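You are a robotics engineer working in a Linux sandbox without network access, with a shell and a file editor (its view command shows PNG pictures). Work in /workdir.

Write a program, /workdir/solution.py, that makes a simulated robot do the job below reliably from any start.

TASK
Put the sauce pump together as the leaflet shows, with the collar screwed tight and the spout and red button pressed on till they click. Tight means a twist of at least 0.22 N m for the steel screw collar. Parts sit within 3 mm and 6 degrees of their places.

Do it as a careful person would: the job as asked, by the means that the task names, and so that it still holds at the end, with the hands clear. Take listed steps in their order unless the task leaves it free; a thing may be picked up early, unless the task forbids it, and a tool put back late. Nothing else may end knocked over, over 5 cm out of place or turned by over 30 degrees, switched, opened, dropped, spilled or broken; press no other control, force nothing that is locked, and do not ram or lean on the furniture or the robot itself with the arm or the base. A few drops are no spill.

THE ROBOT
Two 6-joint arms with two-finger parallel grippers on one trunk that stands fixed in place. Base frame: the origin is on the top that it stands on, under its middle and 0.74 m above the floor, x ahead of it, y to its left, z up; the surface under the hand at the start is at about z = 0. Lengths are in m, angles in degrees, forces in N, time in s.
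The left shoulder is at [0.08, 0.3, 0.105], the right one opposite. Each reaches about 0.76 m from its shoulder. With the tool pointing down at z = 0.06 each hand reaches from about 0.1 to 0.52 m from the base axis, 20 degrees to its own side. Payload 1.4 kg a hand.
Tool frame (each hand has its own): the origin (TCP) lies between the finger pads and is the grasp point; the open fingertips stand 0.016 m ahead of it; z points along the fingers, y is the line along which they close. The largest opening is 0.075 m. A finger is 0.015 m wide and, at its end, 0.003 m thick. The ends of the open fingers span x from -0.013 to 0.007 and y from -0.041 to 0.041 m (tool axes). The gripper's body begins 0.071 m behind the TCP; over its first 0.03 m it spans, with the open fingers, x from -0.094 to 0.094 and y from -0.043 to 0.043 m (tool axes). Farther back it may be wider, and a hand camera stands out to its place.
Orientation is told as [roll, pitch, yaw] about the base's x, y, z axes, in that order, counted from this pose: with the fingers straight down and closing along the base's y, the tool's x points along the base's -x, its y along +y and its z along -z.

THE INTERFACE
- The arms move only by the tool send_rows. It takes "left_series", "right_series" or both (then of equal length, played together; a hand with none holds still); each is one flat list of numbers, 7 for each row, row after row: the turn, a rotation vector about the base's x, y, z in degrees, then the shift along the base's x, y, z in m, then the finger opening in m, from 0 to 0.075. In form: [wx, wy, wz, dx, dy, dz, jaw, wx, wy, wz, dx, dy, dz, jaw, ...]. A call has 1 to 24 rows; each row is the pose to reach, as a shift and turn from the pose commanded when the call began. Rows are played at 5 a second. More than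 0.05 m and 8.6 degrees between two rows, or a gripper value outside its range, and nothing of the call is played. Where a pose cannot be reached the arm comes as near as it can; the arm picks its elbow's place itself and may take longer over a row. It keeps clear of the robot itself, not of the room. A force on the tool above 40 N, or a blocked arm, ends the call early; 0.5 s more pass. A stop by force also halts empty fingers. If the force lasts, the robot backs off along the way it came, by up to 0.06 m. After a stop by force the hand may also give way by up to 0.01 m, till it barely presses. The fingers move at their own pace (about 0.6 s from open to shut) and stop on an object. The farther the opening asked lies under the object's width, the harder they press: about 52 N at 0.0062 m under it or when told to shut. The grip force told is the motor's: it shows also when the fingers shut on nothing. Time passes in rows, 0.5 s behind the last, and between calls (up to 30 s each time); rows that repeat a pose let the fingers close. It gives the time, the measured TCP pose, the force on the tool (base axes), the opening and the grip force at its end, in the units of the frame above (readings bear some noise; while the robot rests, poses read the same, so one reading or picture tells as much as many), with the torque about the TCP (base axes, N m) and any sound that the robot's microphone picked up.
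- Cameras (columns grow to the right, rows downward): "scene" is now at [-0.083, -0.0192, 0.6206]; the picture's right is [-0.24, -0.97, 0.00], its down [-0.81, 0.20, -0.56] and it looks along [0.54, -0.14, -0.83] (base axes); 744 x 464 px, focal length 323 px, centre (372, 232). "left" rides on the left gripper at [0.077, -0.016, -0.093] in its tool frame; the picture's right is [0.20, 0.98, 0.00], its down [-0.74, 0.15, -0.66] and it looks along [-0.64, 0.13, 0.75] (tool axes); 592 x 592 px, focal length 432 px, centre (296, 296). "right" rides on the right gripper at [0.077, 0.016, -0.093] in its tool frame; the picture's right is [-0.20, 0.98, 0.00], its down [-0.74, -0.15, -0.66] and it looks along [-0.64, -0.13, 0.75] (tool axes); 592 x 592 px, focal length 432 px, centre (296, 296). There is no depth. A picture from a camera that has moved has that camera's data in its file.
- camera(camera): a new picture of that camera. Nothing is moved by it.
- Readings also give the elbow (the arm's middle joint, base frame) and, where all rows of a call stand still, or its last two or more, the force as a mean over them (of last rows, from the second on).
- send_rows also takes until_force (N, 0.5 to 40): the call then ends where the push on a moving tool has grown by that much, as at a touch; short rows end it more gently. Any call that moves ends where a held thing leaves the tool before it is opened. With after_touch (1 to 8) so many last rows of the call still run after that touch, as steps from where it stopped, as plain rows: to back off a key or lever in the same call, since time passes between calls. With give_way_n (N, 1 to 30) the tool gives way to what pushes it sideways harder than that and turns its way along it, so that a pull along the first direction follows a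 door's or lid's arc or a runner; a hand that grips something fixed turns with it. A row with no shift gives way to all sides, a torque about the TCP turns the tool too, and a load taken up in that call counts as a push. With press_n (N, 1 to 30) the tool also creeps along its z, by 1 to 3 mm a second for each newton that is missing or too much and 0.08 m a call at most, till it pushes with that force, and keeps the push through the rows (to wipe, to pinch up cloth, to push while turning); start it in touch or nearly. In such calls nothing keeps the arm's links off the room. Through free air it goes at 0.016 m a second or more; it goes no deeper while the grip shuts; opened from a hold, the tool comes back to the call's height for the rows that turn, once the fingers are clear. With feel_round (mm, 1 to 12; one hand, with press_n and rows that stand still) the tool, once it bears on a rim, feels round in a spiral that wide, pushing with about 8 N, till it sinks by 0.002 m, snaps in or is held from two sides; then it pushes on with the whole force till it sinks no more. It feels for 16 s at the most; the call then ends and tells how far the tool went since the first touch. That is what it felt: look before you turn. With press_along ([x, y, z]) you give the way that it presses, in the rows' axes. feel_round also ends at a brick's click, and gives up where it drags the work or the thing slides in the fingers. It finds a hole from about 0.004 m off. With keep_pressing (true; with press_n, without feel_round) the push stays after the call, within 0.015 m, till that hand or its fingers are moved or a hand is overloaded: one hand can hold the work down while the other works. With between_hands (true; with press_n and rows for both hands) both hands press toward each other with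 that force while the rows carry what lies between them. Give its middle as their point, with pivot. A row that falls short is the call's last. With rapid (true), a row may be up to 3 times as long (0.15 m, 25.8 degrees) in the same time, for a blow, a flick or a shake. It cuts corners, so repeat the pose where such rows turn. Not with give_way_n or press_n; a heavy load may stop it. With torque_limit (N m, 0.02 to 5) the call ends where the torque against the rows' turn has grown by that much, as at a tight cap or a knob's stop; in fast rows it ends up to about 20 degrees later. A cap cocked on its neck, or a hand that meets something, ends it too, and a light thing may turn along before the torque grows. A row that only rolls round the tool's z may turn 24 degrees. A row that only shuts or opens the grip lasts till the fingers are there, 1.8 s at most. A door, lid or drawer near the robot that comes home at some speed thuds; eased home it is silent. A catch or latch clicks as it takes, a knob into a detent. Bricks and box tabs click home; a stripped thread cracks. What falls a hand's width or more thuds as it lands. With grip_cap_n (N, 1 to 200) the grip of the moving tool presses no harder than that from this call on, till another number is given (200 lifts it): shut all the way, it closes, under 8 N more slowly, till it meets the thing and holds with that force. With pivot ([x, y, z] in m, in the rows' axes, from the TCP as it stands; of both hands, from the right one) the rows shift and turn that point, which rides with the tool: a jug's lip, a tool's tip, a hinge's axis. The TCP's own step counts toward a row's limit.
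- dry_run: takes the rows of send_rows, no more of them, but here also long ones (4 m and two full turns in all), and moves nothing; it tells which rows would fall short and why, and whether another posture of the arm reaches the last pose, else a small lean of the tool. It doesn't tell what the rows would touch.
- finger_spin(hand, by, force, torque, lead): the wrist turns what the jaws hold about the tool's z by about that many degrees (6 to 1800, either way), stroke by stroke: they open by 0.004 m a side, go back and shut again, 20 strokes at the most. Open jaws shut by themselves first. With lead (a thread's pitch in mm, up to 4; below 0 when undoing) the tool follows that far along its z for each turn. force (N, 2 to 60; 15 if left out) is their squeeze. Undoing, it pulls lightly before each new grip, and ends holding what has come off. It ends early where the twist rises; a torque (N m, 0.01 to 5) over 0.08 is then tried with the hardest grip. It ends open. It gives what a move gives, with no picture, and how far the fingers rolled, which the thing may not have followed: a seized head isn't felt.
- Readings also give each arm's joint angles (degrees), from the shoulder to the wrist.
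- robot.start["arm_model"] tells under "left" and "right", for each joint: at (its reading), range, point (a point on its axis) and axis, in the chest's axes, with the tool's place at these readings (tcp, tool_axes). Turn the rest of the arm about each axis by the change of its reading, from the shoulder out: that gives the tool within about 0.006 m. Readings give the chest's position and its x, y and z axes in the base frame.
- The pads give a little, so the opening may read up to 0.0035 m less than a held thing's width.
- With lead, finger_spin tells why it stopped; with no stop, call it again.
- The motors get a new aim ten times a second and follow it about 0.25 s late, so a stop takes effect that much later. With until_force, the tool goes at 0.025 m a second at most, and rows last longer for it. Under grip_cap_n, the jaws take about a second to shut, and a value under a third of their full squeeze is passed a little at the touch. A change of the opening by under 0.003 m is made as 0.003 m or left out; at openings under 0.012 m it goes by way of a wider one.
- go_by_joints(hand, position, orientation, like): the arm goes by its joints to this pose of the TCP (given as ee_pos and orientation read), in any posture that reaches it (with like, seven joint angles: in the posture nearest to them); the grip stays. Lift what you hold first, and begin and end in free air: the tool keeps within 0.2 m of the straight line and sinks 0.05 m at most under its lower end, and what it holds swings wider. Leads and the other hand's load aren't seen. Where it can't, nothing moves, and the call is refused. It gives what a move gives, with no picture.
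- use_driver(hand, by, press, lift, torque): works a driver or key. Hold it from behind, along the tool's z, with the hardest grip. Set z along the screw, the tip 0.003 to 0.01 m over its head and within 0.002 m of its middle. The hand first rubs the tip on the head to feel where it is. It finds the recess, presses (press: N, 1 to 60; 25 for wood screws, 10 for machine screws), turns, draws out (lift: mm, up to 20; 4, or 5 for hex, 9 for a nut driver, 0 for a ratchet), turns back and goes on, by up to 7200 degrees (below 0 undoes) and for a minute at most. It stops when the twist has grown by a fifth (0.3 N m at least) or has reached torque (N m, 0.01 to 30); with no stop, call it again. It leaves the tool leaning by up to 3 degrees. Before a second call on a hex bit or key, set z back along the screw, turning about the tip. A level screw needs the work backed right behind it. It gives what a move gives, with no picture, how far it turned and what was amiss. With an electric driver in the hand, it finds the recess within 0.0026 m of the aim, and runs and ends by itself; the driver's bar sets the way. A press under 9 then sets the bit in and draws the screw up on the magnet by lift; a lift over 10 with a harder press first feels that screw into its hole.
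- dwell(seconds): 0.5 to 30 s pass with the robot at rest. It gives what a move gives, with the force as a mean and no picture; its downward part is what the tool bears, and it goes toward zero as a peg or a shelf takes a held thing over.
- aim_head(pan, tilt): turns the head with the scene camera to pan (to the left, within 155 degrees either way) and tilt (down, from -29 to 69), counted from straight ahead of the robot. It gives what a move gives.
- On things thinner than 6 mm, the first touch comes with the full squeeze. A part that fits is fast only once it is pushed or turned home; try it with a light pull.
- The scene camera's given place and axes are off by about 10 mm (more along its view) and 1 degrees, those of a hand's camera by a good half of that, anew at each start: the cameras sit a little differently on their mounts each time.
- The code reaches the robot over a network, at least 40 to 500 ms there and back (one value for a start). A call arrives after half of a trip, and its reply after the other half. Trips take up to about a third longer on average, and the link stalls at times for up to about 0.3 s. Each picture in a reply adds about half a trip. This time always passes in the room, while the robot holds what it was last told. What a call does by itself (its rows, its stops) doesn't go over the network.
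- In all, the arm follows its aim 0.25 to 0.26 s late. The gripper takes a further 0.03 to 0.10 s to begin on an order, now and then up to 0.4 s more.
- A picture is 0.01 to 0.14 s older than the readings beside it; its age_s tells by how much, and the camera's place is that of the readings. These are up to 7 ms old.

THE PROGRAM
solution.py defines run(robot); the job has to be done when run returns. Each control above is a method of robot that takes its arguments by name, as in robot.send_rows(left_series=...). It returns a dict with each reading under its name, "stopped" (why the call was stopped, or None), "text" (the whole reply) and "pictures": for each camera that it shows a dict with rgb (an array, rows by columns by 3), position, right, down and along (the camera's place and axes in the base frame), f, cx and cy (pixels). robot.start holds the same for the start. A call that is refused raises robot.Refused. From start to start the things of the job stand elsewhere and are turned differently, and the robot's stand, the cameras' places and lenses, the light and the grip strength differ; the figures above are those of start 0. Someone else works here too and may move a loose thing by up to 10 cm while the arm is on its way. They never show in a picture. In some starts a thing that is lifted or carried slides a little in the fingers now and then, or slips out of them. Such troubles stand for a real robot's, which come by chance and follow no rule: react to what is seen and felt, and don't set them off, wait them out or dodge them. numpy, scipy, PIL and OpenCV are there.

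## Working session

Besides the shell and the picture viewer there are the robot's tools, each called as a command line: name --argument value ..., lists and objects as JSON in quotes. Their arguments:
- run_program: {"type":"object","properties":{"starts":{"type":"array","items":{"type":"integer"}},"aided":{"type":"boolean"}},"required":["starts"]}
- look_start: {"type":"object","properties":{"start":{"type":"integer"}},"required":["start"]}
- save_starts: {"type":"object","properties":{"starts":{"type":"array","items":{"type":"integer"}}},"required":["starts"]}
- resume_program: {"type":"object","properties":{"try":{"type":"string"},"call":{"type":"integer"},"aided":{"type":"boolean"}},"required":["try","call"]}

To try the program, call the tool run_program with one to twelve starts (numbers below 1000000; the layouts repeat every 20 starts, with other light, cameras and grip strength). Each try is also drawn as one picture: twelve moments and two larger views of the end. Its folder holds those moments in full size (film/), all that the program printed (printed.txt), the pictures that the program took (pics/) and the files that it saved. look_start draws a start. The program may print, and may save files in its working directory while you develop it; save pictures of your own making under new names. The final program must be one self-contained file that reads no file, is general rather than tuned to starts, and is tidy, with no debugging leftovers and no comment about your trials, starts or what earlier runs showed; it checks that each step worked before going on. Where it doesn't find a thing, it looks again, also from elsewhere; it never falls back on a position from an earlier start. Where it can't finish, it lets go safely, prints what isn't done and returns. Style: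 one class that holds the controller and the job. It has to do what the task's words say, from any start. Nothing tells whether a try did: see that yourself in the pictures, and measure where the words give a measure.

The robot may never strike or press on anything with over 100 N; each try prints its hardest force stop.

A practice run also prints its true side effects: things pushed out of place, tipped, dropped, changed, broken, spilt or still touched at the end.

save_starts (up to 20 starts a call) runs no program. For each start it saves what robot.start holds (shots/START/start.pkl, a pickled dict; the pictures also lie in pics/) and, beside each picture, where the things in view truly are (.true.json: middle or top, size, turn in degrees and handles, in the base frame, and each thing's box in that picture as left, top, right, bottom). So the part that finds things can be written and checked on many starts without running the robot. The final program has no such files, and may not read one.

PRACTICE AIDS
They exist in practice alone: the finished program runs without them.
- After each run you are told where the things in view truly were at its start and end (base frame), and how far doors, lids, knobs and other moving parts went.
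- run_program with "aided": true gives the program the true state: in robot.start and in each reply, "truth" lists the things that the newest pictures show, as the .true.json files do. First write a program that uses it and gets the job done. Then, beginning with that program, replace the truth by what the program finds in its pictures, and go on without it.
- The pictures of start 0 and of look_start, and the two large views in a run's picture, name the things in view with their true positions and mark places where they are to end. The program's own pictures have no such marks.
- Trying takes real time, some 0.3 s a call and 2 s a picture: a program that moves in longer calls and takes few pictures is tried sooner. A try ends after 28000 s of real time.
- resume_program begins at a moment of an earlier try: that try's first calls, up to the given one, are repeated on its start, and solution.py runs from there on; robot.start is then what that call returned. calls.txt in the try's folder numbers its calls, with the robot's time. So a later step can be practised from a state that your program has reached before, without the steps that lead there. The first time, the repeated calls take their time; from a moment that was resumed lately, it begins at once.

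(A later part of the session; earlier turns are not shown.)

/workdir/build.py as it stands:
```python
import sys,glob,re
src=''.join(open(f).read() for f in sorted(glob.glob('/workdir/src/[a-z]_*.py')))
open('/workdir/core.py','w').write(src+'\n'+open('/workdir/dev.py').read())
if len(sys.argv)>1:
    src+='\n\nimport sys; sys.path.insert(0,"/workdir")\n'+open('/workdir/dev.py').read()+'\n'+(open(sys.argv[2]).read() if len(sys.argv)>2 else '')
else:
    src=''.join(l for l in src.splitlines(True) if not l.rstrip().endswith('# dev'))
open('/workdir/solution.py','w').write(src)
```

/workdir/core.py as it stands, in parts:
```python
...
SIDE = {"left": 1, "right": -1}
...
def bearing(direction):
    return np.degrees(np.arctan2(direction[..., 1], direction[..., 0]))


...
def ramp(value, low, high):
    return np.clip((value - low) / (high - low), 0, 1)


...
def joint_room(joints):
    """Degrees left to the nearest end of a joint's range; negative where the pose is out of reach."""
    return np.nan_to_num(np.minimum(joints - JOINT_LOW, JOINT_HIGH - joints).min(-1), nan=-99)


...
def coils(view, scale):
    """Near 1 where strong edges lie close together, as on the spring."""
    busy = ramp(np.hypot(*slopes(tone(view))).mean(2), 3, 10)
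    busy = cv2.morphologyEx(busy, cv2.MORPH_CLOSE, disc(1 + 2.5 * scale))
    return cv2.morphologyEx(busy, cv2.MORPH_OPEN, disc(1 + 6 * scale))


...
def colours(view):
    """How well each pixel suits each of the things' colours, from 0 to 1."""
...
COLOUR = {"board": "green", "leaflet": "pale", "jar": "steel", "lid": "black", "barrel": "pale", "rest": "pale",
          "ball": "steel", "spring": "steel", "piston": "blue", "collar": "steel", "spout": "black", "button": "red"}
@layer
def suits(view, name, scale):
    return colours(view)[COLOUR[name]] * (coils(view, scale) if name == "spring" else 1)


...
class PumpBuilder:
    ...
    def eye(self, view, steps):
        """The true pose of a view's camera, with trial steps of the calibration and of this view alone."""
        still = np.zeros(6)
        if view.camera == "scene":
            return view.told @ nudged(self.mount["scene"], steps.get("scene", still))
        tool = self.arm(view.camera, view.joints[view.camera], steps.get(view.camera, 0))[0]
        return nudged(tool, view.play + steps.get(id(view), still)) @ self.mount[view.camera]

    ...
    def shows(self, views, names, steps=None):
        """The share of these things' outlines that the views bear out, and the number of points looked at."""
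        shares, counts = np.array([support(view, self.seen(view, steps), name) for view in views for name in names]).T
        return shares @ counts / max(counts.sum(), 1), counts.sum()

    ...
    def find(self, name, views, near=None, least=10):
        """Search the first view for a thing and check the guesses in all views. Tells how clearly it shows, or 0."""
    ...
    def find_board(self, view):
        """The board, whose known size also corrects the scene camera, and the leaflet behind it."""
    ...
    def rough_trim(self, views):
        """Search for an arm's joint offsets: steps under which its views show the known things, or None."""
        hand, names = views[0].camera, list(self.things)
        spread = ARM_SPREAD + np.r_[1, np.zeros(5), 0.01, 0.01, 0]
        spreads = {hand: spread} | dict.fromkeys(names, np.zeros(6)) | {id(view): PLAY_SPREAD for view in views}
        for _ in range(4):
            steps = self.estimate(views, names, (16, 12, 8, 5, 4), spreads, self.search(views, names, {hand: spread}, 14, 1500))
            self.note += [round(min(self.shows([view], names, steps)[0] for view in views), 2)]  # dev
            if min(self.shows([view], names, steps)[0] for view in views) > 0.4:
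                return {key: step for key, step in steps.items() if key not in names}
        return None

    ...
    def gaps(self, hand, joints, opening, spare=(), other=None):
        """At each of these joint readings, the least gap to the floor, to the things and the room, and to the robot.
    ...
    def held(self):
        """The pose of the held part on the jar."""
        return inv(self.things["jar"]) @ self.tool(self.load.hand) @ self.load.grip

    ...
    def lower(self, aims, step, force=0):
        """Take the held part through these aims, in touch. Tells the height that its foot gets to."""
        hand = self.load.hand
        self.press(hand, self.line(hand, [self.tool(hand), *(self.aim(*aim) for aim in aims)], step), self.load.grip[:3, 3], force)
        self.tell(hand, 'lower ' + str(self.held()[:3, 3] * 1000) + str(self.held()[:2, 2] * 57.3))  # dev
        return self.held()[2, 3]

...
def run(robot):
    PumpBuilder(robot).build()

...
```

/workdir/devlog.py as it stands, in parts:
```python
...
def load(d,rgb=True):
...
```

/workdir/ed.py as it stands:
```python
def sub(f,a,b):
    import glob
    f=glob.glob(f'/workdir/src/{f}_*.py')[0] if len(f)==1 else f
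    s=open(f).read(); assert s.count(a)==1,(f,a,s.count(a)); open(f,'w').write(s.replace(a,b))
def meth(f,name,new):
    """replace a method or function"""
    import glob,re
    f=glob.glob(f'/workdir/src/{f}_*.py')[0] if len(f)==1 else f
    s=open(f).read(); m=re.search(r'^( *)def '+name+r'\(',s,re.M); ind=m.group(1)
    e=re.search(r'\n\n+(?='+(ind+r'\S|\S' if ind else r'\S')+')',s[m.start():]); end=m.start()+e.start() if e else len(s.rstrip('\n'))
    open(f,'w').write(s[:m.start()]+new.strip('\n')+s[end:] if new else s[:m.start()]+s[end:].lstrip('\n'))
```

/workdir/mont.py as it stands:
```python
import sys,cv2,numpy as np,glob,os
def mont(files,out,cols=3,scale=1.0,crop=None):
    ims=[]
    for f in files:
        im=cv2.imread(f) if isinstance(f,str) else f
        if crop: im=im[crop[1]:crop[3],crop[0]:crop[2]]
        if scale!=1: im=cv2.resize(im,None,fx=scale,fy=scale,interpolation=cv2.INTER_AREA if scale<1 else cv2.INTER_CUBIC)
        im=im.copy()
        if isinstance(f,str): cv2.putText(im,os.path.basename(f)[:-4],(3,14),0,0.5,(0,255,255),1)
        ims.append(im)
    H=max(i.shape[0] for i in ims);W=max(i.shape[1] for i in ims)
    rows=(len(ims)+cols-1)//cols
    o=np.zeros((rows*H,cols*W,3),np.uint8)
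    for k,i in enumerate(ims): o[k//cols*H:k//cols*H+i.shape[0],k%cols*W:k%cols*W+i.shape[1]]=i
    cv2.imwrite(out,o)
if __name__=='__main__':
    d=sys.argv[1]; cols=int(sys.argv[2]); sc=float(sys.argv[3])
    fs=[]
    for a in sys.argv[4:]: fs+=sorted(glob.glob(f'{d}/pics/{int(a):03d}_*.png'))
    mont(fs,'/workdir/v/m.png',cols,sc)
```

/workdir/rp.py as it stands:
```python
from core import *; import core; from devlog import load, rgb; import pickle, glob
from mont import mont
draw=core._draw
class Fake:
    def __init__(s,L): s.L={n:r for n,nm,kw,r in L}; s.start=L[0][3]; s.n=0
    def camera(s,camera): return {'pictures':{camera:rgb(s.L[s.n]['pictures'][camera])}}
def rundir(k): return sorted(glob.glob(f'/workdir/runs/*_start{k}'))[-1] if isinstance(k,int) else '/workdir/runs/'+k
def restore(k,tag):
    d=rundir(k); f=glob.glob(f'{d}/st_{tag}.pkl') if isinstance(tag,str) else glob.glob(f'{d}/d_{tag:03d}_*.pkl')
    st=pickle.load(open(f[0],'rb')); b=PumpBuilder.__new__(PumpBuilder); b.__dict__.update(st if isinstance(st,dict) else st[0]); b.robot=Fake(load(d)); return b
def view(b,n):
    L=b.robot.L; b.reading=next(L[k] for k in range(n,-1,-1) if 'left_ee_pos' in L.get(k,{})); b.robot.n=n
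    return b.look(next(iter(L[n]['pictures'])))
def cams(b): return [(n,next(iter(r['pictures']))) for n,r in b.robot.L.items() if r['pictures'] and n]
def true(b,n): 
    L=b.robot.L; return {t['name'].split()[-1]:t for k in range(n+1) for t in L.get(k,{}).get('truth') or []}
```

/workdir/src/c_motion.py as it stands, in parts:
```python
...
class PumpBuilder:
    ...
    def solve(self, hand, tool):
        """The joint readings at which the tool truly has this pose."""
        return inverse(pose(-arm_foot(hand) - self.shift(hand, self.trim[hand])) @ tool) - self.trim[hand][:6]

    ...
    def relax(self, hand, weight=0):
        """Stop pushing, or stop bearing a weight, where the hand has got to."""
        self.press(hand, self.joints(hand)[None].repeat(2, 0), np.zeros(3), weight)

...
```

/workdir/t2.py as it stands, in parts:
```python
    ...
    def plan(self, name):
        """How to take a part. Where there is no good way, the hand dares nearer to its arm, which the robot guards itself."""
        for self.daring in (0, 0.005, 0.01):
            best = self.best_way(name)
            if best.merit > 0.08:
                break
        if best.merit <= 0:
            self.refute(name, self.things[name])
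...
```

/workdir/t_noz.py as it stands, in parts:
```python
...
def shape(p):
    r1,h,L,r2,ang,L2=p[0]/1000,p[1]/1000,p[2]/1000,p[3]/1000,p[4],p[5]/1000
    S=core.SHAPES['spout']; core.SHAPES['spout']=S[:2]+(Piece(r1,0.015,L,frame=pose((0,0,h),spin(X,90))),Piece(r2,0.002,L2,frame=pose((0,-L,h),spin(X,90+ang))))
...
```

run_program --starts '[107,116,119,106,108,103,100,101,104,117]' --aided true

```text
start 107: the program did not end by itself; ended at 117 s after 64 calls; force stops 0; side effects: none; picture: runs/037_start107/film.png
truly, at the start (base frame, m): steel pump jar middle [0.179, -0.092, 0.068], turned -175.0 degrees; black pump lid middle [0.358, 0.046, 0.029], turned -84.0 degrees; white pump barrel middle [0.328, 0.166, 0.065], turned -55.0 degrees; steel valve ball middle [0.215, 0.04, 0.03], turned -90.0 degrees; steel spring middle [0.458, 0.155, 0.011], turned -90.0 degrees; blue piston middle [0.46, -0.069, 0.031], turned -128.0 degrees; steel screw collar middle [0.303, -0.437, 0.025], turned 20.0 degrees; red push button middle [0.152, -0.214, 0.016], turned 140.0 degrees; green prep board middle [0.29, -0.11, 0.006], turned -90.0 degrees; sauce pump leaflet middle [0.567, -0.1, 0.133], turned -93.0 degrees; ball rest middle [0.215, 0.04, 0.018], turned -90.0 degrees
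truly, at the end (base frame, m): steel pump jar middle [0.179, -0.092, 0.068], turned -175.0 degrees; black pump lid middle [0.358, 0.046, 0.029], turned -84.0 degrees; white pump barrel middle [0.328, 0.166, 0.065], turned -55.0 degrees; steel valve ball middle [0.215, 0.04, 0.03], turned -90.0 degrees; steel spring middle [0.458, 0.155, 0.011], turned -90.0 degrees; blue piston middle [0.46, -0.069, 0.031], turned -128.0 degrees; steel screw collar middle [0.303, -0.437, 0.025], turned 20.0 degrees; black pump spout middle [0.144, -0.35, 0.017], turned 172.0 degrees; red push button middle [0.152, -0.214, 0.016], turned 140.0 degrees; green prep board middle [0.29, -0.11, 0.006], turned -90.0 degrees; ball rest middle [0.215, 0.04, 0.018], turned -90.0 degrees; sauce pump leaflet middle [0.567, -0.1, 0.133], turned -93.0 degrees
Trouble with the jar: the work place isn't as expected

start 116: the program ran to its end; ended at 906 s after 434 calls; force stops 0; side effects: none; picture: runs/037_start116/film.png
truly, at the start (base frame, m): steel pump jar middle [0.322, -0.08, 0.068], turned -52.0 degrees; black pump lid middle [0.396, 0.087, 0.029], turned 158.0 degrees; white pump barrel middle [0.401, 0.294, 0.065], turned -69.0 degrees; steel valve ball middle [0.265, 0.09, 0.03], turned -90.0 degrees; steel spring middle [0.215, 0.134, 0.04], turned 18.0 degrees; blue piston middle [0.44, -0.181, 0.052], turned -54.0 degrees; steel screw collar middle [0.37, -0.391, 0.025], turned 122.0 degrees; black pump spout middle [0.173, -0.338, 0.02], turned -115.0 degrees; red push button middle [0.203, -0.161, 0.016], turned 31.0 degrees; ball rest middle [0.265, 0.09, 0.018], turned -90.0 degrees; green prep board middle [0.34, -0.06, 0.006], turned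 -90.0 degrees; sauce pump leaflet middle [0.611, 0.07, 0.133], turned -84.0 degrees
truly, at the end (base frame, m): steel pump jar middle [0.322, -0.079, 0.068], turned -54.0 degrees; black pump lid middle [0.322, -0.079, 0.133], turned 124.0 degrees; blue piston middle [0.322, -0.079, 0.17], turned -38.0 degrees; steel screw collar middle [0.322, -0.079, 0.15], turned 147.0 degrees; black pump spout middle [0.297, -0.097, 0.213], turned -53.0 degrees; red push button middle [0.322, -0.079, 0.23], turned -67.0 degrees; ball rest middle [0.266, 0.091, 0.017], turned -90.0 degrees; green prep board middle [0.34, -0.06, 0.006], turned -90.0 degrees
Trouble with the collar: the collar is stuck above its place
The pump is put together.

start 119: the program ran to its end; ended at 963 s after 483 calls; force stops 0; side effects: none; picture: runs/037_start119/film.png
truly, at the start (base frame, m): steel pump jar middle [0.212, -0.07, 0.068], turned 30.0 degrees; black pump lid middle [0.419, 0.095, 0.029], turned -143.0 degrees; white pump barrel middle [0.153, 0.065, 0.017], turned -111.0 degrees; steel valve ball middle [0.265, 0.04, 0.03], turned -90.0 degrees; steel spring middle [0.369, 0.304, 0.011], turned -180.0 degrees; blue piston middle [0.425, -0.151, 0.052], turned 175.0 degrees; steel screw collar middle [0.43, -0.403, 0.025], turned -173.0 degrees; black pump spout middle [0.238, -0.388, 0.029], turned 92.0 degrees; red push button middle [0.363, -0.443, 0.02], turned 77.0 degrees; green prep board middle [0.34, -0.11, 0.006], turned -90.0 degrees; sauce pump leaflet middle [0.61, -0.11, 0.133], turned -90.0 degrees; ball rest middle [0.265, 0.04, 0.018], turned -90.0 degrees
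truly, at the end (base frame, m): steel pump jar middle [0.281, -0.069, 0.068], turned 29.0 degrees; black pump lid middle [0.28, -0.069, 0.133], turned -152.0 degrees; blue piston middle [0.28, -0.07, 0.17], turned -161.0 degrees; steel screw collar middle [0.28, -0.069, 0.15], turned -145.0 degrees; black pump spout middle [0.295, -0.097, 0.213], turned 28.0 degrees; red push button middle [0.28, -0.07, 0.23], turned 155.0 degrees; green prep board middle [0.34, -0.11, 0.006], turned -90.0 degrees; ball rest middle [0.265, 0.04, 0.018], turned -90.0 degrees; sauce pump leaflet middle [0.61, -0.11, 0.133], turned -90.0 degrees
The pump is put together.

start 106: the program ran to its end; ended at 840 s after 397 calls; force stops 0; side effects: none; picture: runs/037_start106/film.png
truly, at the start (base frame, m): steel pump jar middle [0.381, -0.237, 0.068], turned -179.0 degrees; black pump lid middle [0.335, 0.155, 0.029], turned -90.0 degrees; white pump barrel middle [0.395, 0.325, 0.065], turned -24.0 degrees; steel valve ball middle [0.215, 0.14, 0.03], turned -90.0 degrees; steel spring middle [0.32, 0.367, 0.04], turned -167.0 degrees; blue piston middle [0.389, -0.009, 0.052], turned -79.0 degrees; steel screw collar middle [0.148, -0.045, 0.021], turned 92.0 degrees; black pump spout middle [0.281, -0.368, 0.029], turned 5.0 degrees; red push button middle [0.215, 0.193, 0.02], turned 179.0 degrees; ball rest middle [0.215, 0.14, 0.018], turned -90.0 degrees; sauce pump leaflet middle [0.56, -0.01, 0.133], turned -90.0 degrees; green prep board middle [0.29, -0.01, 0.006], turned -90.0 degrees
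truly, at the end (base frame, m): steel pump jar middle [0.283, 0.012, 0.068], turned 149.0 degrees; black pump lid middle [0.283, 0.012, 0.133], turned 147.0 degrees; blue piston middle [0.283, 0.012, 0.17], turned -133.0 degrees; steel screw collar middle [0.283, 0.012, 0.15], turned -23.0 degrees; black pump spout middle [0.3, 0.038, 0.213], turned 147.0 degrees; red push button middle [0.283, 0.012, 0.23], turned -157.0 degrees; ball rest middle [0.215, 0.14, 0.018], turned -90.0 degrees; green prep board middle [0.29, -0.01, 0.006], turned -90.0 degrees
The pump is put together.

start 108: the program ran to its end; ended at 895 s after 449 calls; force stops 0; side effects: none; picture: runs/037_start108/film.png
truly, at the start (base frame, m): steel pump jar middle [0.144, -0.034, 0.066], turned 46.0 degrees; black pump lid middle [0.335, 0.105, 0.029], turned -90.0 degrees; white pump barrel middle [0.178, 0.179, 0.065], turned -28.0 degrees; steel valve ball middle [0.215, 0.09, 0.03], turned -90.0 degrees; steel spring middle [0.281, 0.316, 0.04], turned -54.0 degrees; blue piston middle [0.328, -0.214, 0.052], turned -95.0 degrees; steel screw collar middle [0.398, -0.324, 0.025], turned 144.0 degrees; black pump spout middle [0.292, -0.39, 0.029], turned 56.0 degrees; red push button middle [0.278, -0.023, 0.02], turned 29.0 degrees; green prep board middle [0.29, -0.06, 0.006], turned -90.0 degrees; ball rest middle [0.215, 0.09, 0.018], turned -90.0 degrees; sauce pump leaflet middle [0.546, 0.023, 0.133], turned -86.0 degrees
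truly, at the end (base frame, m): steel pump jar middle [0.349, -0.112, 0.068], turned -1.0 degrees; black pump lid middle [0.348, -0.112, 0.133], turned 179.0 degrees; blue piston middle [0.348, -0.111, 0.17], turned -112.0 degrees; steel screw collar middle [0.348, -0.112, 0.15], turned 162.0 degrees; black pump spout middle [0.348, -0.142, 0.213], turned -1.0 degrees; red push button middle [0.348, -0.111, 0.23], turned 69.0 degrees; ball rest middle [0.214, 0.09, 0.018], turned -90.0 degrees; green prep board middle [0.29, -0.06, 0.006], turned -90.0 degrees; sauce pump leaflet middle [0.546, 0.023, 0.133], turned -86.0 degrees
Trouble with the lid: the lid slipped out of the left hand
The pump is put together.

start 103: the program ran to its end; ended at 755 s after 414 calls; force stops 0; side effects: none; picture: runs/037_start103/film.png
truly, at the start (base frame, m): steel pump jar middle [0.138, -0.02, 0.066], turned -33.0 degrees; black pump lid middle [0.363, 0.108, 0.029], turned -109.0 degrees; white pump barrel middle [0.209, 0.194, 0.065], turned 92.0 degrees; steel valve ball middle [0.212, 0.1, 0.03], turned -90.0 degrees; steel spring middle [0.409, 0.244, 0.04], turned -105.0 degrees; blue piston middle [0.336, -0.117, 0.052], turned -175.0 degrees; steel screw collar middle [0.373, -0.292, 0.025], turned -151.0 degrees; black pump spout middle [0.189, -0.309, 0.029], turned 106.0 degrees; red push button middle [0.218, -0.151, 0.02], turned -112.0 degrees; sauce pump leaflet middle [0.565, -0.121, 0.133], turned -88.0 degrees; ball rest middle [0.212, 0.1, 0.018], turned -90.0 degrees; green prep board middle [0.287, -0.049, 0.006], turned -90.0 degrees
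truly, at the end (base frame, m): steel pump jar middle [0.269, -0.018, 0.068], turned -3.0 degrees; black pump lid middle [0.268, -0.018, 0.133], turned 175.0 degrees; blue piston middle [0.269, -0.018, 0.17], turned -171.0 degrees; steel screw collar middle [0.268, -0.018, 0.15], turned -99.0 degrees; black pump spout middle [0.267, -0.049, 0.213], turned -5.0 degrees; red push button middle [0.269, -0.018, 0.23], turned -135.0 degrees; ball rest middle [0.212, 0.1, 0.018], turned -90.0 degrees; sauce pump leaflet middle [0.565, -0.121, 0.133], turned -88.0 degrees; green prep board middle [0.287, -0.05, 0.006], turned -90.0 degrees
The pump is put together.

start 100: the program ran to its end; ended at 1050 s after 475 calls; force stops 0; side effects: none; picture: runs/037_start100/film.png
truly, at the start (base frame, m): steel pump jar middle [0.308, -0.114, 0.068], turned -90.0 degrees; black pump lid middle [0.354, 0.025, 0.029], turned 87.0 degrees; white pump barrel middle [0.454, 0.253, 0.065], turned -28.0 degrees; steel valve ball middle [0.262, 0.036, 0.03], turned -90.0 degrees; steel spring middle [0.496, 0.176, 0.011], turned -80.0 degrees; blue piston middle [0.483, -0.309, 0.04], turned -179.0 degrees; steel screw collar middle [0.315, -0.211, 0.025], turned 91.0 degrees; red push button middle [0.201, -0.178, 0.016], turned 123.0 degrees; green prep board middle [0.338, -0.114, 0.006], turned -90.0 degrees; sauce pump leaflet middle [0.618, -0.1, 0.133], turned -92.0 degrees; ball rest middle [0.262, 0.036, 0.018], turned -90.0 degrees
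truly, at the end (base frame, m): steel pump jar middle [0.303, -0.117, 0.068], turned -96.0 degrees; black pump lid middle [0.303, -0.117, 0.133], turned 82.0 degrees; blue piston middle [0.304, -0.117, 0.17], turned -158.0 degrees; steel screw collar middle [0.303, -0.117, 0.15], turned 31.0 degrees; black pump spout middle [0.273, -0.112, 0.213], turned -99.0 degrees; red push button middle [0.304, -0.117, 0.23], turned 21.0 degrees; green prep board middle [0.338, -0.114, 0.006], turned -90.0 degrees; ball rest middle [0.263, 0.036, 0.018], turned -90.0 degrees; sauce pump leaflet middle [0.618, -0.1, 0.133], turned -92.0 degrees
Trouble with the lid: the lid is stuck above its place
Trouble with the spring: the spring slipped out of the left hand
The pump is put together.

start 101: the program ran to its end; ended at 942 s after 450 calls; force stops 0; side effects: none; picture: runs/037_start101/film.png
truly, at the start (base frame, m): steel pump jar middle [0.141, -0.074, 0.066], turned 9.0 degrees; black pump lid middle [0.35, 0.06, 0.029], turned -72.0 degrees; white pump barrel middle [0.301, 0.225, 0.065], turned -32.0 degrees; steel valve ball middle [0.212, 0.032, 0.03], turned -90.0 degrees; steel spring middle [0.213, 0.099, 0.04], turned -5.0 degrees; blue piston middle [0.394, -0.072, 0.052], turned -177.0 degrees; steel screw collar middle [0.163, -0.252, 0.025], turned -90.0 degrees; black pump spout middle [0.187, -0.37, 0.029], turned 128.0 degrees; red push button middle [0.411, -0.353, 0.02], turned -112.0 degrees; green prep board middle [0.288, -0.118, 0.006], turned -90.0 degrees; sauce pump leaflet middle [0.566, -0.081, 0.133], turned -88.0 degrees; ball rest middle [0.212, 0.032, 0.018], turned -90.0 degrees
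truly, at the end (base frame, m): steel pump jar middle [0.26, -0.062, 0.068], turned -8.0 degrees; black pump lid middle [0.26, -0.062, 0.133], turned -10.0 degrees; blue piston middle [0.26, -0.062, 0.17], turned 143.0 degrees; steel screw collar middle [0.26, -0.062, 0.15], turned -79.0 degrees; black pump spout middle [0.254, -0.092, 0.213], turned -10.0 degrees; red push button middle [0.26, -0.062, 0.23], turned -52.0 degrees; green prep board middle [0.288, -0.118, 0.006], turned -90.0 degrees; sauce pump leaflet middle [0.566, -0.081, 0.133], turned -88.0 degrees; ball rest middle [0.211, 0.034, 0.017], turned -90.0 degrees
The pump is put together.

start 104: the program ran to its end; ended at 866 s after 499 calls; force stops 0; side effects: none; picture: runs/037_start104/film.png
truly, at the start (base frame, m): steel pump jar middle [0.257, -0.053, 0.068], turned 20.0 degrees; black pump lid middle [0.436, 0.195, 0.029], turned 179.0 degrees; white pump barrel middle [0.156, 0.151, 0.017], turned -80.0 degrees; steel valve ball middle [0.265, 0.14, 0.03], turned -90.0 degrees; steel spring middle [0.342, 0.216, 0.04], turned -125.0 degrees; blue piston middle [0.34, 0.107, 0.052], turned -114.0 degrees; steel screw collar middle [0.453, -0.27, 0.025], turned 143.0 degrees; black pump spout middle [0.263, -0.268, 0.029], turned 83.0 degrees; red push button middle [0.224, -0.21, 0.02], turned 86.0 degrees; ball rest middle [0.265, 0.14, 0.018], turned -90.0 degrees; green prep board middle [0.34, -0.01, 0.006], turned -90.0 degrees; sauce pump leaflet middle [0.616, -0.003, 0.133], turned -89.0 degrees
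truly, at the end (base frame, m): steel pump jar middle [0.257, -0.052, 0.068], turned 18.0 degrees; black pump lid middle [0.257, -0.052, 0.133], turned -164.0 degrees; blue piston middle [0.257, -0.052, 0.17], turned -146.0 degrees; steel screw collar middle [0.257, -0.052, 0.15], turned 180.0 degrees; black pump spout middle [0.267, -0.082, 0.213], turned 17.0 degrees; red push button middle [0.257, -0.052, 0.23], turned 162.0 degrees; ball rest middle [0.265, 0.14, 0.017], turned -90.0 degrees
The pump is put together.

start 117: the program ran to its end; ended at 905 s after 455 calls; force stops 0; side effects: none; picture: runs/037_start117/film.png
truly, at the start (base frame, m): steel pump jar middle [0.178, -0.012, 0.068], turned -90.0 degrees; black pump lid middle [0.332, 0.13, 0.029], turned -11.0 degrees; white pump barrel middle [0.479, 0.31, 0.017], turned -80.0 degrees; steel valve ball middle [0.215, 0.14, 0.03], turned -90.0 degrees; steel spring middle [0.29, 0.364, 0.04], turned -157.0 degrees; blue piston middle [0.348, -0.049, 0.052], turned -122.0 degrees; steel screw collar middle [0.375, -0.294, 0.025], turned 70.0 degrees; black pump spout middle [0.212, -0.272, 0.029], turned 100.0 degrees; red push button middle [0.153, 0.163, 0.016], turned 72.0 degrees; ball rest middle [0.215, 0.14, 0.018], turned -90.0 degrees; sauce pump leaflet middle [0.551, 0.01, 0.133], turned -88.0 degrees; green prep board middle [0.29, -0.01, 0.006], turned -90.0 degrees
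truly, at the end (base frame, m): steel pump jar middle [0.256, 0.01, 0.068], turned -7.0 degrees; black pump lid middle [0.256, 0.01, 0.133], turned -8.0 degrees; blue piston middle [0.256, 0.01, 0.17], turned -164.0 degrees; steel screw collar middle [0.256, 0.01, 0.15], turned 112.0 degrees; black pump spout middle [0.25, -0.02, 0.213], turned -10.0 degrees; red push button middle [0.256, 0.01, 0.23], turned 13.0 degrees; ball rest middle [0.215, 0.14, 0.018], turned -90.0 degrees; green prep board middle [0.29, -0.01, 0.006], turned -90.0 degrees
The pump is put together.
```

```bash
cd /workdir; cat runs/037_start107/dev.txt | cut -c1-200 | tail -30; tail -5 runs/037_start107/calls.txt; cat runs/037_start107/printed.txt | tail; dmesg 2>/dev/null | tail -3; free -m; grep -h "END" runs/037_*/dev.txt
```

```text
[26 34s] find lid scene 136 [350.2  38.3  12. ]
[26 34s] find jar scene 89 [168.4 -96.3  12. ]
[26 34s] TROUBLE jar the work place isn't as expected
[26 34s] MARK trouble_26 wall 113 cpu 14 mem 525
[48 71s] find lid scene 135 [351.2  38.4  12. ]
[48 71s] find jar scene 89 [169.4 -96.3  12. ]
[48 71s] find lid scene 870 [359.2  44.8  12. ]
[48 71s] find jar scene 387 [179.2 -93.   12. ]
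[48 71s] find button scene 27 [ 150.2 -213.7   12. ]
[48 71s] find piston scene 198 [426.8 -70.8  10.3]
[48 71s] find spout scene 0 False
[48 71s] find barrel scene 354 [329.9 165.6  12. ]
[48 71s] find collar scene 54 [ 301.6 -440.1   12. ]
[48 71s] find rest scene 141 [215.8  39.4  12. ]
[48 71s] find spring scene 114 [432.5 154.   11.5]
[48 71s] find spout left 0 False
[48 71s] find spout left 0 False
[48 71s] find spout left 0 False
[48 71s] find spout left 0 False
[48 71s] find spout right 0 False
[48 71s] find spout right 0 False
[48 71s] find spout right 0 False
[48 71s] find spout right 0 False
[49 71s] find spout scene 0 False
[52 98s] find spout left 0 False
[55 101s] find spout left 0 False
[58 104s] find spout left 0 False
[61 109s] find spout left 7 [373.3 360.7   4.5]
[64 116s] find spout left 22 [ 138.8 -381.4    0.5]
[64 116s] MARK survey wall 302 cpu 45 mem 773
60 108.8 s camera
61 109.8 s camera
62 115.5 s send_rows
63 115.6 s camera
64 116.4 s camera
Trouble with the jar: the work place isn't as expected
               total        used        free      shared  buff/cache   available
Mem:            3984         373        3469          13         373        3611
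Swap:              0           0           0
[475 1049s] END wall 2373 cpu 167 mem 625
[450 941s] END wall 2061 cpu 159 mem 663
[414 755s] END wall 1716 cpu 178 mem 955
[499 866s] END wall 1868 cpu 185 mem 647
[397 839s] END wall 1987 cpu 173 mem 740
[449 895s] END wall 1886 cpu 156 mem 868
[434 905s] END wall 2114 cpu 146 mem 613
[455 904s] END wall 1951 cpu 155 mem 708
[483 962s] END wall 2127 cpu 253 mem 852
```

```bash
cd /workdir && export OMP_NUM_THREADS=1 OPENBLAS_NUM_THREADS=1 && cat > t1.py <<'E'
from rp import *
import resource,time,tracemalloc
b=restore('037_start107','survey'); b.reading=b.robot.L[62]; del b.robot.L
print(resource.getrusage(0).ru_maxrss//1024); tracemalloc.start(); t=time.time()
p=b.plan('jar'); print(p.merit,p.hand,p.stopover[:3,3],time.time()-t,tracemalloc.get_traced_memory()[1]>>20,resource.getrusage(0).ru_maxrss//1024)
E
python3 t1.py; grep -B12 -A3 "TROUBLE collar" runs/037_start116/dev.txt | cut -c1-200 | sed 's/  */ /g';  grep -B12 -A12 "TROUBLE lid" runs/037_start100/dev.txt | cut -c1-200 | sed 's/  */ /g'
```

```text
91
0.21959970444071325 right [ 0.3 -0.1  0. ] 92.3148467540741 529 682
[184 341s] sight grip [ 0.4 0.2 -0.4] [-0.1 0.2 0.1] jar [0. 0.1] tool [-1.6 0.2 0.8] [79 28 31 52 69 82] at [ -1.4 -1.4 168.5]
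[190 350s] sight grip [-0.2 -0.1 0.2] [ 0. -0.1 -0. ] jar [0.1 0.1] tool [-0. 0.1 -0. ] [81 31 36 0 73 84] at [ 0.8 0.2 151. ]
[191 354s] lower [ 1. 0.2 146.2][ 0.2 -1.3] tcp [321.9 -84.8 177.7] F [-2.2 0.2 6.5] T [-10. 12. -1.] w 47.7 g 60 | 
[192 356s] lower [ 0.1 1.6 152. ][ 0.4 -0. ] tcp [322.8 -83. 183.7] F [-1.3 0. -2.8] T [ 4. -4. -1.] w 47.7 g 60 | 
[193 358s] lower [ 1.5 2.1 147.9][ 0.5 -2.3] tcp [323.5 -84.3 179.3] F [-1.6 -0.3 6.6] T [-13. 20. -3.] w 47.7 g 60 | 
[194 359s] lower [ -0.2 1.2 151.8][0.2 0.3] tcp [322.3 -82.9 183.5] F [-0.5 0. -1.6] T [-3. 0. -1.] w 47.7 g 59 | 
[195 361s] lower [ -2.5 4.2 147.9][ 0. -2.4] tcp [322.4 -79.7 179.4] F [-0.1 -1.3 8.2] T [-12. 21. 3.] w 47.7 g 60 | 
[196 363s] lower [ -0. 1.4 152.9][ 0. -0.1] tcp [322.5 -82.9 184.6] F [-1.3 -0.9 -0.8] T [ 2. 4. -3.] w 47.7 g 60 | 
[197 365s] lower [ 0.8 3.2 147.7][ 0.1 -2.2] tcp [323.8 -82.9 179.2] F [-0.8 -0.5 4.8] T [-11. 11. -3.] w 47.7 g 60 | 
[198 366s] lower [ 0.9 1.1 152.9][ 0.3 -0.3] tcp [322.8 -83.9 184.6] F [-0.8 -0.5 -1. ] T [ 1. 2. -2.] w 47.7 g 60 | 
[199 369s] lower [ 0.2 -1.1 138.1][ 0.3 -0.8] tcp [320.5 -84.9 169.7] F [-0.9 -1.1 1.8] T [0. 3. 0.] w 47.7 g 60 | 
[200 370s] lower [ 1.3 -0.4 144.1][0.1 0.2] tcp [322. -85.1 175.8] F [-1. -0.3 -0.8] T [ 2. 1. -2.] w 47.7 g 59 | 
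[200 370s] TROUBLE collar the collar is stuck above its place
[200 370s] MARK trouble_200 wall 805 cpu 69 mem 613
[205 383s] watch left 1.0 -60.0 50.0 0.3 0.99
[209 386s] sight grip [-0.1 -0.1 0.1] [ 0.1 0.2 -0. ] jar [0.4 0. ] tool [-0.8 -2.5 1.5] [76 30 82 78 82 83] at [ -3.7 -3.2 215.9]
[47 100s] sight grip [ 0.1 -0.1 -0.1] [-0. 0. -0.] jar [0.2 0.3] tool [-0.1 0.2 -0.1] [72 65 70 71 70 71] at [ 2.4 1.9 118.9]
[48 106s] lower [ 0.3 1.5 106.5][-0.4 -1. ] tcp [ 308. -111.6 153.5] F [-1.1 2.4 -1.5] T [-3. 0. 3.] w 37.7 g 52 | 
[49 108s] lower [ 0.2 1.3 107.7][-0.3 -0.8] tcp [ 307.9 -111.6 154.7] F [-0.1 -0.5 -1.3] T [5. 1. 1.] w 37.7 g 52 | 
[50 110s] lower [ 2.2 0.6 118.1][-0.6 -0.6] tcp [ 307.4 -113.4 165.1] F [-2.1 2.9 -2. ] T [-3. -3. -5.] w 37.7 g 52 | 
[51 112s] lower [ 4.4 1.5 111.8][-1.2 -0.7] tcp [ 308.2 -115.1 158.8] F [0. 0.7 0.6] T [-6. 8. -1.] w 37.7 g 52 | 
[52 113s] lower [ 2. -1. 120.6][-0.5 -0.4] tcp [ 306. -113.2 167.6] F [-0.7 0.3 -2.1] T [ 0. -2. 1.] w 37.7 g 52 | 
[53 116s] lower [ 2.5 1.5 111.5][-1.3 -0.7] tcp [ 308.3 -113.2 158.5] F [-0.1 -1.2 0.8] T [-4. 7. 0.] w 37.7 g 52 | 
[54 117s] lower [ 2.3 0.4 120.7][-0.6 -0.5] tcp [ 307.3 -113.5 167.7] F [-1.6 2.2 -3.3] T [-2. -1. 2.] w 37.7 g 52 | 
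[55 120s] lower [ 1.9 2.3 111.4][-1.2 -0.6] tcp [ 309.1 -112.7 158.3] F [ 0.1 -1.6 1.2] T [-3. 7. 1.] w 37.7 g 52 | 
[56 121s] lower [ 1.8 0.6 120.7][-0.4 -0.3] tcp [ 307.6 -113.1 167.8] F [-0.1 0.5 -1.9] T [ 2. 2. -1.] w 37.7 g 53 | 
[57 123s] lower [ 2.7 -0.9 111.7][-1.1 -1. ] tcp [ 305.7 -113.6 158.7] F [0.2 0.5 0.3] T [-2. 8. 0.] w 37.7 g 52 | 
[58 125s] lower [ 1.8 0.1 121.4][-0.5 -0.4] tcp [ 307.1 -113. 168.4] F [-0.6 0.7 -1.5] T [-1. -1. 1.] w 37.7 g 52 | 
[58 125s] TROUBLE lid the lid is stuck above its place
[58 125s] MARK trouble_58 wall 425 cpu 31 mem 625
[63 140s] watch right 0.99 40.0 50.0 0.3 0.99
[67 145s] sight grip [ 3.9 -0.1 2.2] [0.5 2.6 0.4] jar [0.3 0. ] tool [ 1.9 0.4 -2. ] [76 60 61 76 61 76] at [ -2.7 1. 125.8]
[76 158s] sight grip [0. 0.1 0. ] [-0. 0. -0.] jar [-0.1 -0.2] tool [0.4 0.4 0.1] [75 66 71 71 71 71] at [ 4.5 3.5 120.7]
[80 162s] sight grip [ 0. -0. -0.] [-0. 0. -0.] jar [0.3 0.2] tool [-0.1 -0.1 -0.4] [74 68 72 68 72 68] at [ 2.9 2.4 118.8]
[81 168s] lower [ 0.1 1.7 106.2][-0.5 -0.8] tcp [ 309.1 -111.8 157. ] F [-0.7 1.7 -2.4] T [ 0. -5. 0.] w 37.6 g 52 | 
[82 170s] lower [ -0.2 1.5 108.7][-0.4 -0.5] tcp [ 309. -111.5 159.5] F [ 0. -0.4 -1.3] T [ 2. -1. -3.] w 37.6 g 52 | 
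[83 171s] lower [ 0.4 1.5 118.2][-0.5 -0.5] tcp [ 309. -112. 169.] F [-1. 1. -1.7] T [1. 0. 0.] w 37.6 g 52 | 
[84 173s] lower [ 4. 2. 112.1][-1.3 -0.7] tcp [ 309.4 -115.1 162.8] F [ 0.7 -0.9 0.9] T [10. -7. 0.] w 37.6 g 52 | 
[85 175s] lower [ -0.3 0.8 122.5][-0.6 -0.3] tcp [ 308.5 -111.3 173.2] F [ 1.2 -3. 1.9] T [ 5. -1. 3.] w 37.6 g 52 | 
[86 177s] lower [ -1.1 0.8 104.5][-0.2 -0.1] tcp [ 308.7 -110.7 155.3] F [ 0.7 -2.3 0. ] T [3. 5. 2.] w 37.6 g 52 | 
[90 181s] inspect lid 0.79 653.0 [ -0.4 -0.7 104.2] 0.3 label 1.08
```

```bash
cd /workdir && export OMP_NUM_THREADS=1 OPENBLAS_NUM_THREADS=1 && cat > t2.py <<'E'
from ed import *
meth('h','sink','''
    def sink(self, depth):
        """Lower the held part till its foot is at this height; where it catches, try again a little to each side."""
        for side in (0 * X, X, -X, Y, -Y):
            goal = depth, 0.002 * side
            height = self.lower([(self.held()[2, 3], 0.002 * side), goal], 0.004)
            if 0.004 < height - depth < 0.01:  # it may be only the joints' friction that holds it back
                height = self.lower([goal], 0.004, 3)
                self.relax(self.load.hand)
            if height < depth + 0.005:
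                return
            self.lower([(height + 0.005,)], 0.005)
        raise RuntimeError(f"the {self.load.name} is stuck above its place")
''')
meth('e','ease','''
    def ease(self, hand, tools, opening, spare=(), other=None):
        """How easily the hand takes each of a stack of tool poses, from 0 for not at all to 1."""
        joints = self.solve(hand, tools).reshape(-1, 6)
        ease = ramp(joint_room(joints), 1, 16)
        reached = np.flatnonzero(ease)
        for first in range(0, len(reached), 100):
            some = reached[first:first + 100]
            floor, *gaps = self.gaps(hand, joints[some], opening, spare, other)
            ease[some] = np.minimum(ease[some], ramp(np.min(gaps, 0), 0.001, 0.014) * (floor > 0))
        return (ease * (1 - np.nan_to_num(np.abs(joints[:, 4:]).sum(1)) / 1500)).reshape(tools.shape[:-2])
''')
E
python3 t2.py; python3 build.py; cat > t1.py <<'E'
from rp import *
import resource,time,cProfile,pstats
b=restore('037_start107','survey'); b.reading=b.robot.L[62]; del b.robot.L
t=time.time()
cProfile.run("p=b.plan('jar')",'v/prof'); print(p.merit,p.hand,p.stopover[:3,3],time.time()-t,resource.getrusage(0).ru_maxrss//1024)
pstats.Stats('v/prof').sort_stats('cumtime').print_stats(22)
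E
python3 t1.py | cut -c1-130 | grep -v "^$"
```

```text
0.21959970444071325 right [ 0.3 -0.1  0. ] 78.30174279212952 214
Fri Dec 25 08:50:53 2026    v/prof
         16904384 function calls in 78.300 seconds
   Ordered by: cumulative time
   List reduced from 219 to 22 due to restriction <22>
   ncalls  tottime  percall  cumtime  percall filename:lineno(function)
        1    0.000    0.000   78.300   78.300 {built-in method builtins.exec}
        1    0.000    0.000   78.300   78.300 <string>:1(<module>)
        1    0.000    0.000   78.300   78.300 /workdir/core.py:1404(plan)
        1    0.001    0.001   78.300   78.300 /workdir/core.py:1383(best_way)
      368    0.132    0.000   77.718    0.211 /workdir/core.py:1333(handling)
     1104    0.156    0.000   77.549    0.070 /workdir/core.py:1277(ease)
       17    0.009    0.001   76.656    4.509 /workdir/core.py:1373(access)
      137    0.003    0.000   76.263    0.557 /workdir/core.py:1345(grasps)
     2987    9.504    0.003   76.060    0.025 /workdir/core.py:1254(gaps)
      368    0.012    0.000   27.023    0.073 /workdir/core.py:1328(approaches)
     8962   16.080    0.002   16.080    0.002 {built-in method scipy.spatial._distance_pybind.cdist_euclidean}
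   454587   14.499    0.000   14.499    0.000 {method 'reduce' of 'numpy.ufunc' objects}
    38052    1.319    0.000   11.211    0.000 /workdir/core.py:115(forward)
     8961    0.295    0.000    8.108    0.001 /workdir/core.py:885(arm)
     5974    0.222    0.000    7.868    0.001 /workdir/core.py:1248(arm_beads)
     5974    0.938    0.000    7.623    0.001 /workdir/core.py:208(own_gap)
    13052    0.111    0.000    6.800    0.001 /workdir/core.py:880(shift)
    41317    0.074    0.000    6.795    0.000 {method 'min' of 'numpy.ndarray' objects}
   244410    3.338    0.000    6.709    0.000 /workdir/core.py:38(spin)
```

```bash
cd /workdir && export OMP_NUM_THREADS=1 OPENBLAS_NUM_THREADS=1 && cat > t3.py <<'E'
from rp import *
import resource
b=restore('037_start107','trouble_26'); print(cams(b)[:12]); b.trim={h:np.zeros(9) for h in SIDE}; b.mount['scene']=np.eye(4)
V=[view(b,n) for n,c in cams(b) if n<=26]; scene=V[-1]; views=V[1:5]+V[6:10]
b.things={}; b.find_board(scene); b.find('lid',[scene]); b.find('jar',[scene]); print(resource.getrusage(0).ru_maxrss//1024)
g=restore('037_start107','survey'); print({h:g.calibrated[h]*np.r_[[1]*6,[1000]*3] for h in SIDE}); print({k:((g.things[k]-b.things[k])[:3,3]*1000,bearing(g.things[k][:3,0])-bearing(b.things[k][:3,0])) for k in b.things})
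for seed in range(3):
  for h in SIDE:
    b.chance=np.random.default_rng(seed); b.note=[]; s=b.rough_trim([v for v in views if v.camera==h]); print(h,b.note,s and s[h]*np.r_[[1]*6,[1000]*3],resource.getrusage(0).ru_maxrss//1024)
g.robot=b.robot; print([np.round(g.shows([v],list(b.things)),2) for v in views])
E
python3 t3.py
```

```text
[(6, 'left'), (8, 'left'), (10, 'left'), (12, 'left'), (14, 'left'), (16, 'right'), (18, 'right'), (20, 'right'), (22, 'right'), (24, 'right'), (26, 'scene'), (27, 'scene')]
209
{'left': array([-0.8,  0.2, -0.2, -1. ,  2.6,  0.7, -0.1,  1.5, -0.9]), 'right': array([ 0.2, -0.1, -0.2, -3.8, -1.8, -2.7, -0.8, -1.4,  0.8])}
{'board': (array([9.3, 6.6, 0. ]), 0.6703990113125556), 'leaflet': (array([9.7, 8. , 0. ]), 0.6789315666679987), 'lid': (array([9. , 6.4, 0. ]), 1.0495388370246133), 'jar': (array([10.9,  3.2,  0. ]), -177.85529625422564)}
left [0.74] [-1.3  0.  -0.1 -1.   2.6  0.9 -6.9 -4.7 -1.4] 368
right [0.31, 0.3, 0.31, 0.3] None 525
left [0.74] [-1.3  0.  -0.1 -1.   2.6  0.9 -6.9 -4.7 -1.4] 525
right [0.31, 0.3, 0.31, 0.31] None 526
left [0.74] [-1.3  0.  -0.1 -1.   2.6  0.9 -6.9 -4.7 -1.4] 526
right [0.3, 0.31, 0.31, 0.31] None 526
[array([  0.2, 296. ]), array([  0.6, 549. ]), array([  0.7, 113. ]), array([  0.5, 418. ]), array([  0.6, 376. ]), array([  0.7, 509. ]), array([0.4, 9. ]), array([  0.7, 393. ])]
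```

```bash
cd /workdir && export OMP_NUM_THREADS=1 OPENBLAS_NUM_THREADS=1 && cat > t2.py <<'E'
from ed import *
sub('b','''@layer
def suits(view, name, scale):
    return colours(view)[COLOUR[name]] * (coils(view, scale) if name == "spring" else 1)''','''def suits(view, name, scale):
    return colours(view)[COLOUR[name]] * coils(view, scale) if name == "spring" else colours(view)[COLOUR[name]]''')
sub('d','''            self.note += [round(min(self.shows([view], names, steps)[0] for view in views), 2)]  # dev
            if min(self.shows([view], names, steps)[0] for view in views) > 0.4:
''','''            shares, counts = np.transpose([self.shows([view], names, steps) for view in views])
            self.note += [shares.round(2)]  # dev
            if (counts > 40).sum() > 2 and shares[counts > 40].min() > 0.4:
''')
E
python3 t2.py; python3 build.py; python3 t3.py | tail -7; for s in 100 101 103 104 106 108 116 117 119; do echo == $s; grep "take \|TROUBLE\|steps\|align\|seen" runs/037_start$s/dev.txt | sed 's/\[[0-9]* [0-9]*s\]//; s/seen \([0-9.]*\).*/(\1)/; s/False//; s/lean //; s/take //; s/align \([-0-9.]*\).*/al \1/; s/  */ /g' | tr -d '\n' | cut -c1-700; echo; done
```

```text
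left [array([0.7, 0.8, 0.9, 0.9])] [-1.3  0.  -0.1 -1.   2.6  0.9 -6.9 -4.7 -1.4] 342
right [array([0.9, 0.8, 0.3, 0.8])] [ -0.5   0.1  -0.1  -4.3  -1.8  -2.7 -14.1  -9.    0.3] 465
left [array([0.7, 0.8, 0.9, 0.9])] [-1.3  0.  -0.1 -1.   2.6  0.9 -6.9 -4.7 -1.4] 478
right [array([0.9, 0.8, 0.3, 0.8])] [ -0.5   0.1  -0.1  -4.3  -1.8  -2.7 -14.1  -9.    0.3] 484
left [array([0.7, 0.8, 0.9, 0.9])] [-1.3  0.  -0.1 -1.   2.6  0.9 -6.9 -4.7 -1.4] 484
right [array([0.9, 0.8, 0.3, 0.8])] [ -0.5   0.1  -0.1  -4.3  -1.8  -2.7 -14.1  -9.    0.3] 484
[array([  0.2, 296. ]), array([  0.6, 549. ]), array([  0.7, 113. ]), array([  0.5, 418. ]), array([  0.6, 376. ]), array([  0.7, 509. ]), array([0.4, 9. ]), array([  0.7, 393. ])]
== 100
 lid left 0.92 30  (0.8) TROUBLE lid the lid is stuck above its place barrel left 0.9 45  (0.74) ball right 0.89 10  (0.89) spring left 0.34 105 [29.2 16.9] (1.0) spring left 0.69 95  (0.9) TROUBLE spring the spring slipped out of the left hand spring right 0.32 105 [35.5 2.5] (0.88) spring left 0.6 85  (0.59) piston right 0.92 35  (0.82) collar right 0.71 50  collar right 0.89 50  (0.74) steps [ 8. 22. 35. 54.] steps [46. 45.] spout right 0.89 40  (0.83) al -0.3 button right 0.4 40  (0.95)

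== 101
 jar right 0.58 20 [25.9 -6.9] (0.76) lid left 0.91 25  (0.37) barrel left 0.95 45  (0.72) ball left 0.81 15  (0.68) spring left 0.98 35  (1.0) piston right 0.89 35  (0.9) collar right 0.47 10 [ 31.8 -21.8] (0.79) collar right 1.0 30  (0.81) steps [8.] steps [12.] steps [13. 25. 36. 39.] steps [42. 73.] spout right 0.47 10 [ 31.8 -21.8] (0.92) spout right 0.85 35  (0.87) al 0.3 button right 0.99 35  (0.93)

== 103
 jar right 0.43 25 [26.9 -2. ] (0.84) lid left 0.96 25  (0.78) barrel right 0.79 45  (0.72) ball left 0.93 10  (0.95) spring left 0.99 35  (0.94) piston right 0.95 45  (0.91) collar right 1.0 30  (0.15) collar right 0.97 35  (0.13) collar right 0.99 30  (0.81) steps [8.] steps [3.] steps [9.] steps [5.] steps [31. 43. 46.] spout right 0.17 15 [ 32.7 -20.3] (0.89) spout right 0.93 35  (0.81) al 0.0 button right 0.95 35  (0.92)

== 104
 lid left 0.92 25  (0.74) barrel left 0.25 105 [37. 16.] (0.86) barrel left 0.69 95  (0.8) ball left 0.98 5  (0.92) spring left 1.0 35  (0.84) piston left 0.99 35  (0.92) collar right 0.93 35  collar right 0.97 35  (0.82) steps [20. 33. 52. 53.] spout right 0.55 30 [ 38.1 -29.9] (0.89) spout right 0.81 50  (0.65) al 0.8 button right 0.91 40  (0.98)

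== 106
 jar left 0.39 60 [28.3 0.2] (0.76) lid left 0.94 25  (0.78) barrel left 0.97 35  (0.86) ball left 0.97 0  (0.84) spring left 0.99 35  (0.64) piston right 0.81 55  (0.91) collar right 0.92 40  (0.83) steps [4.] steps [9.] steps [4.] steps [3.] steps [14. 60. 52.] spout right 0.92 30  spout right 0.92 35  (0.89) al 0.9 button left 0.92 35  (0.96)

== 108
 jar right 0.68 20 [ 35.1 -10.9] (0.79) lid left 0.93 30  (0.79) TROUBLE lid the lid slipped out of the left hand lid left 0.93 30  (0.77) barrel right 0.81 45  (0.69) ball right 0.82 10  (0.95) spring left 0.95 45  (0.66) piston right 0.95 45  (0.86) collar right 0.97 35  (0.79) steps [18. 41. 50.] spout right 0.51 20 [ 31.8 -25.7] (0.88) spout right 0.81 45  (0.8) al 0.1 button left 0.91 45  (0.83)

== 116
 lid left 0.93 25  (0.84) barrel left 0.95 45  (0.71) ball left 0.98 5  (0.94) spring left 0.95 35  (0.97) piston right 0.95 35  (0.89) collar right 0.97 35  (0.84) TROUBLE collar the collar is stuck above its place steps [30. 53. 55.] spout right 0.44 10 [ 31.9 -24.9] (0.87) spout right 0.89 35  (0.84) al 1.4 button right 0.67 35  (0.88)

== 117
 jar left 0.65 30 [26.2 -0.1] (0.86) lid left 0.96 30  (0.79) barrel left 0.45 105 [26.8 19.9] (0.86) barrel left 0.72 85  (0.8) ball left 0.98 5  (0.92) spring left 0.98 35  (0.97) piston right 0.71 55  (0.85) collar right 0.97 35  (0.77) steps [8.] steps [21. 23. 34. 41. 51.] spout right 0.45 5 [ 32.2 -20. ] (0.82) spout right 0.85 35  (0.84) al 0.9 button right 0.76 45  button left 0.39 10 [27.1 24.9] (0.94) button left 0.97 35  (0.9)

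== 119
 jar right 0.45 20 [28.3 -6.9] (0.9) lid left 0.92 25  (0.71) barrel left 0.17 105 [37.7 14.9] (0.64) barrel left 0.45 35 [33.1 16.4] (0.43) barrel left 0.91 45  (0.71) ball left 0.91 10  (0.68) spring left 0.73 65  (0.77) piston right 0.95 35  (0.88) collar right 0.94 35  (0.82) steps [21.] steps [32. 61. 40.] spout right 0.53 5 [ 33.3 -21.1] (0.9) spout right 0.75 45  (0.81) al 3.0 button right 0.99 35  (0.97)
```

```bash
cd /workdir && grep -A14 "MARK piston" runs/037_start103/dev.txt | cut -c1-150| sed 's/  */ /g'; grep -A4 "take lid" runs/037_start101/dev.txt | cut -c1-150| sed 's/  */ /g'; ls runs/037_start103/*take_collar*.jpg runs/037_start101/*take_lid*.jpg runs/037_start119/*take_barrel*.jpg; python3 - <<'E'
import cv2,glob,numpy as np
f=sorted(glob.glob('/workdir/runs/037_start103/*take_collar*.jpg'))[:2]+glob.glob('/workdir/runs/037_start101/*take_lid*.jpg')+sorted(glob.glob('/workdir/runs/037_start119/*take_barrel*.jpg'))[1:2]
cv2.imwrite('/workdir/v/m.png',cv2.resize(np.hstack([cv2.imread(x) for x in f]),None,fx=.7,fy=.7,interpolation=cv2.INTER_AREA))
E
```

```text
[168 283s] MARK piston wall 534 cpu 98 mem 955
[168 283s] take collar right 1.0 lean 30 False
[172 292s] find collar scene 0 False
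[172 292s] seen 0.15 [8.8 1.6 0. ] [-0.4 -0.3 -0.2 -0.4 0.4 0.5 -0.1 1.7 -0.7]
[172 292s] find collar right 0 False
[172 292s] find collar right 116 [ 364.2 -355. 12. ]
[172 292s] take collar right 0.97 lean 35 False
[175 296s] seen 0.13 [-0.5 0.6 0. ] [ 0.3 0.2 0. 0.1 0.1 -0.1 0.2 -0.4 1.3]
[175 296s] find collar right 0 False
[175 296s] find collar right 104 [ 360.7 -389.3 12. ]
[175 296s] take collar right 0.99 lean 30 False
[178 300s] seen 0.81 [ 0.8 -1.1 0. ] [-0.2 -0. -0.1 -0.2 0.6 0.5 -0.2 -0.3 1. ]
[181 306s] shut tcp [ 359.1 -390.2 33. ] F [-1.2 0.4 0.6] T [-2. 0. 4.] w 48.0 g 50 | 
[183 311s] watch left 0.98 -50.0 50.0 0.3 0.95
[187 315s] sight grip [1.3 0.2 0.9] [ 0.1 -0.7 -0.1] jar [-0.2 -0.3] tool [ 0.1 0.1 -1.3] [78 65 91 84 85 81] at [ 1.6 -1.6 216. ]
[43 97s] take lid left 0.91 lean 25 False
[46 104s] find piston scene 3 [380.6 -69.6 25.6]
[46 104s] seen 0.37 [-0.3 -0.8 0. ] [ 0.2 -0.2 -0.1 -0.3 0.4 -0.2 -1.3 2. 0.6]
[46 104s] find lid left 80 [351.3 59.7 12. ]
[49 112s] shut tcp [353.4 62.6 43.4] F [0.2 0.2 0.9] T [ 3. 8. -3.] w 38.2 g 53 | 
runs/037_start101/d_046_take_lid.jpg
runs/037_start103/d_172_take_collar.jpg
runs/037_start103/d_175_take_collar.jpg
runs/037_start103/d_178_take_collar.jpg
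runs/037_start119/d_101_take_barrel.jpg
runs/037_start119/d_114_take_barrel.jpg
runs/037_start119/d_128_take_barrel.jpg
```

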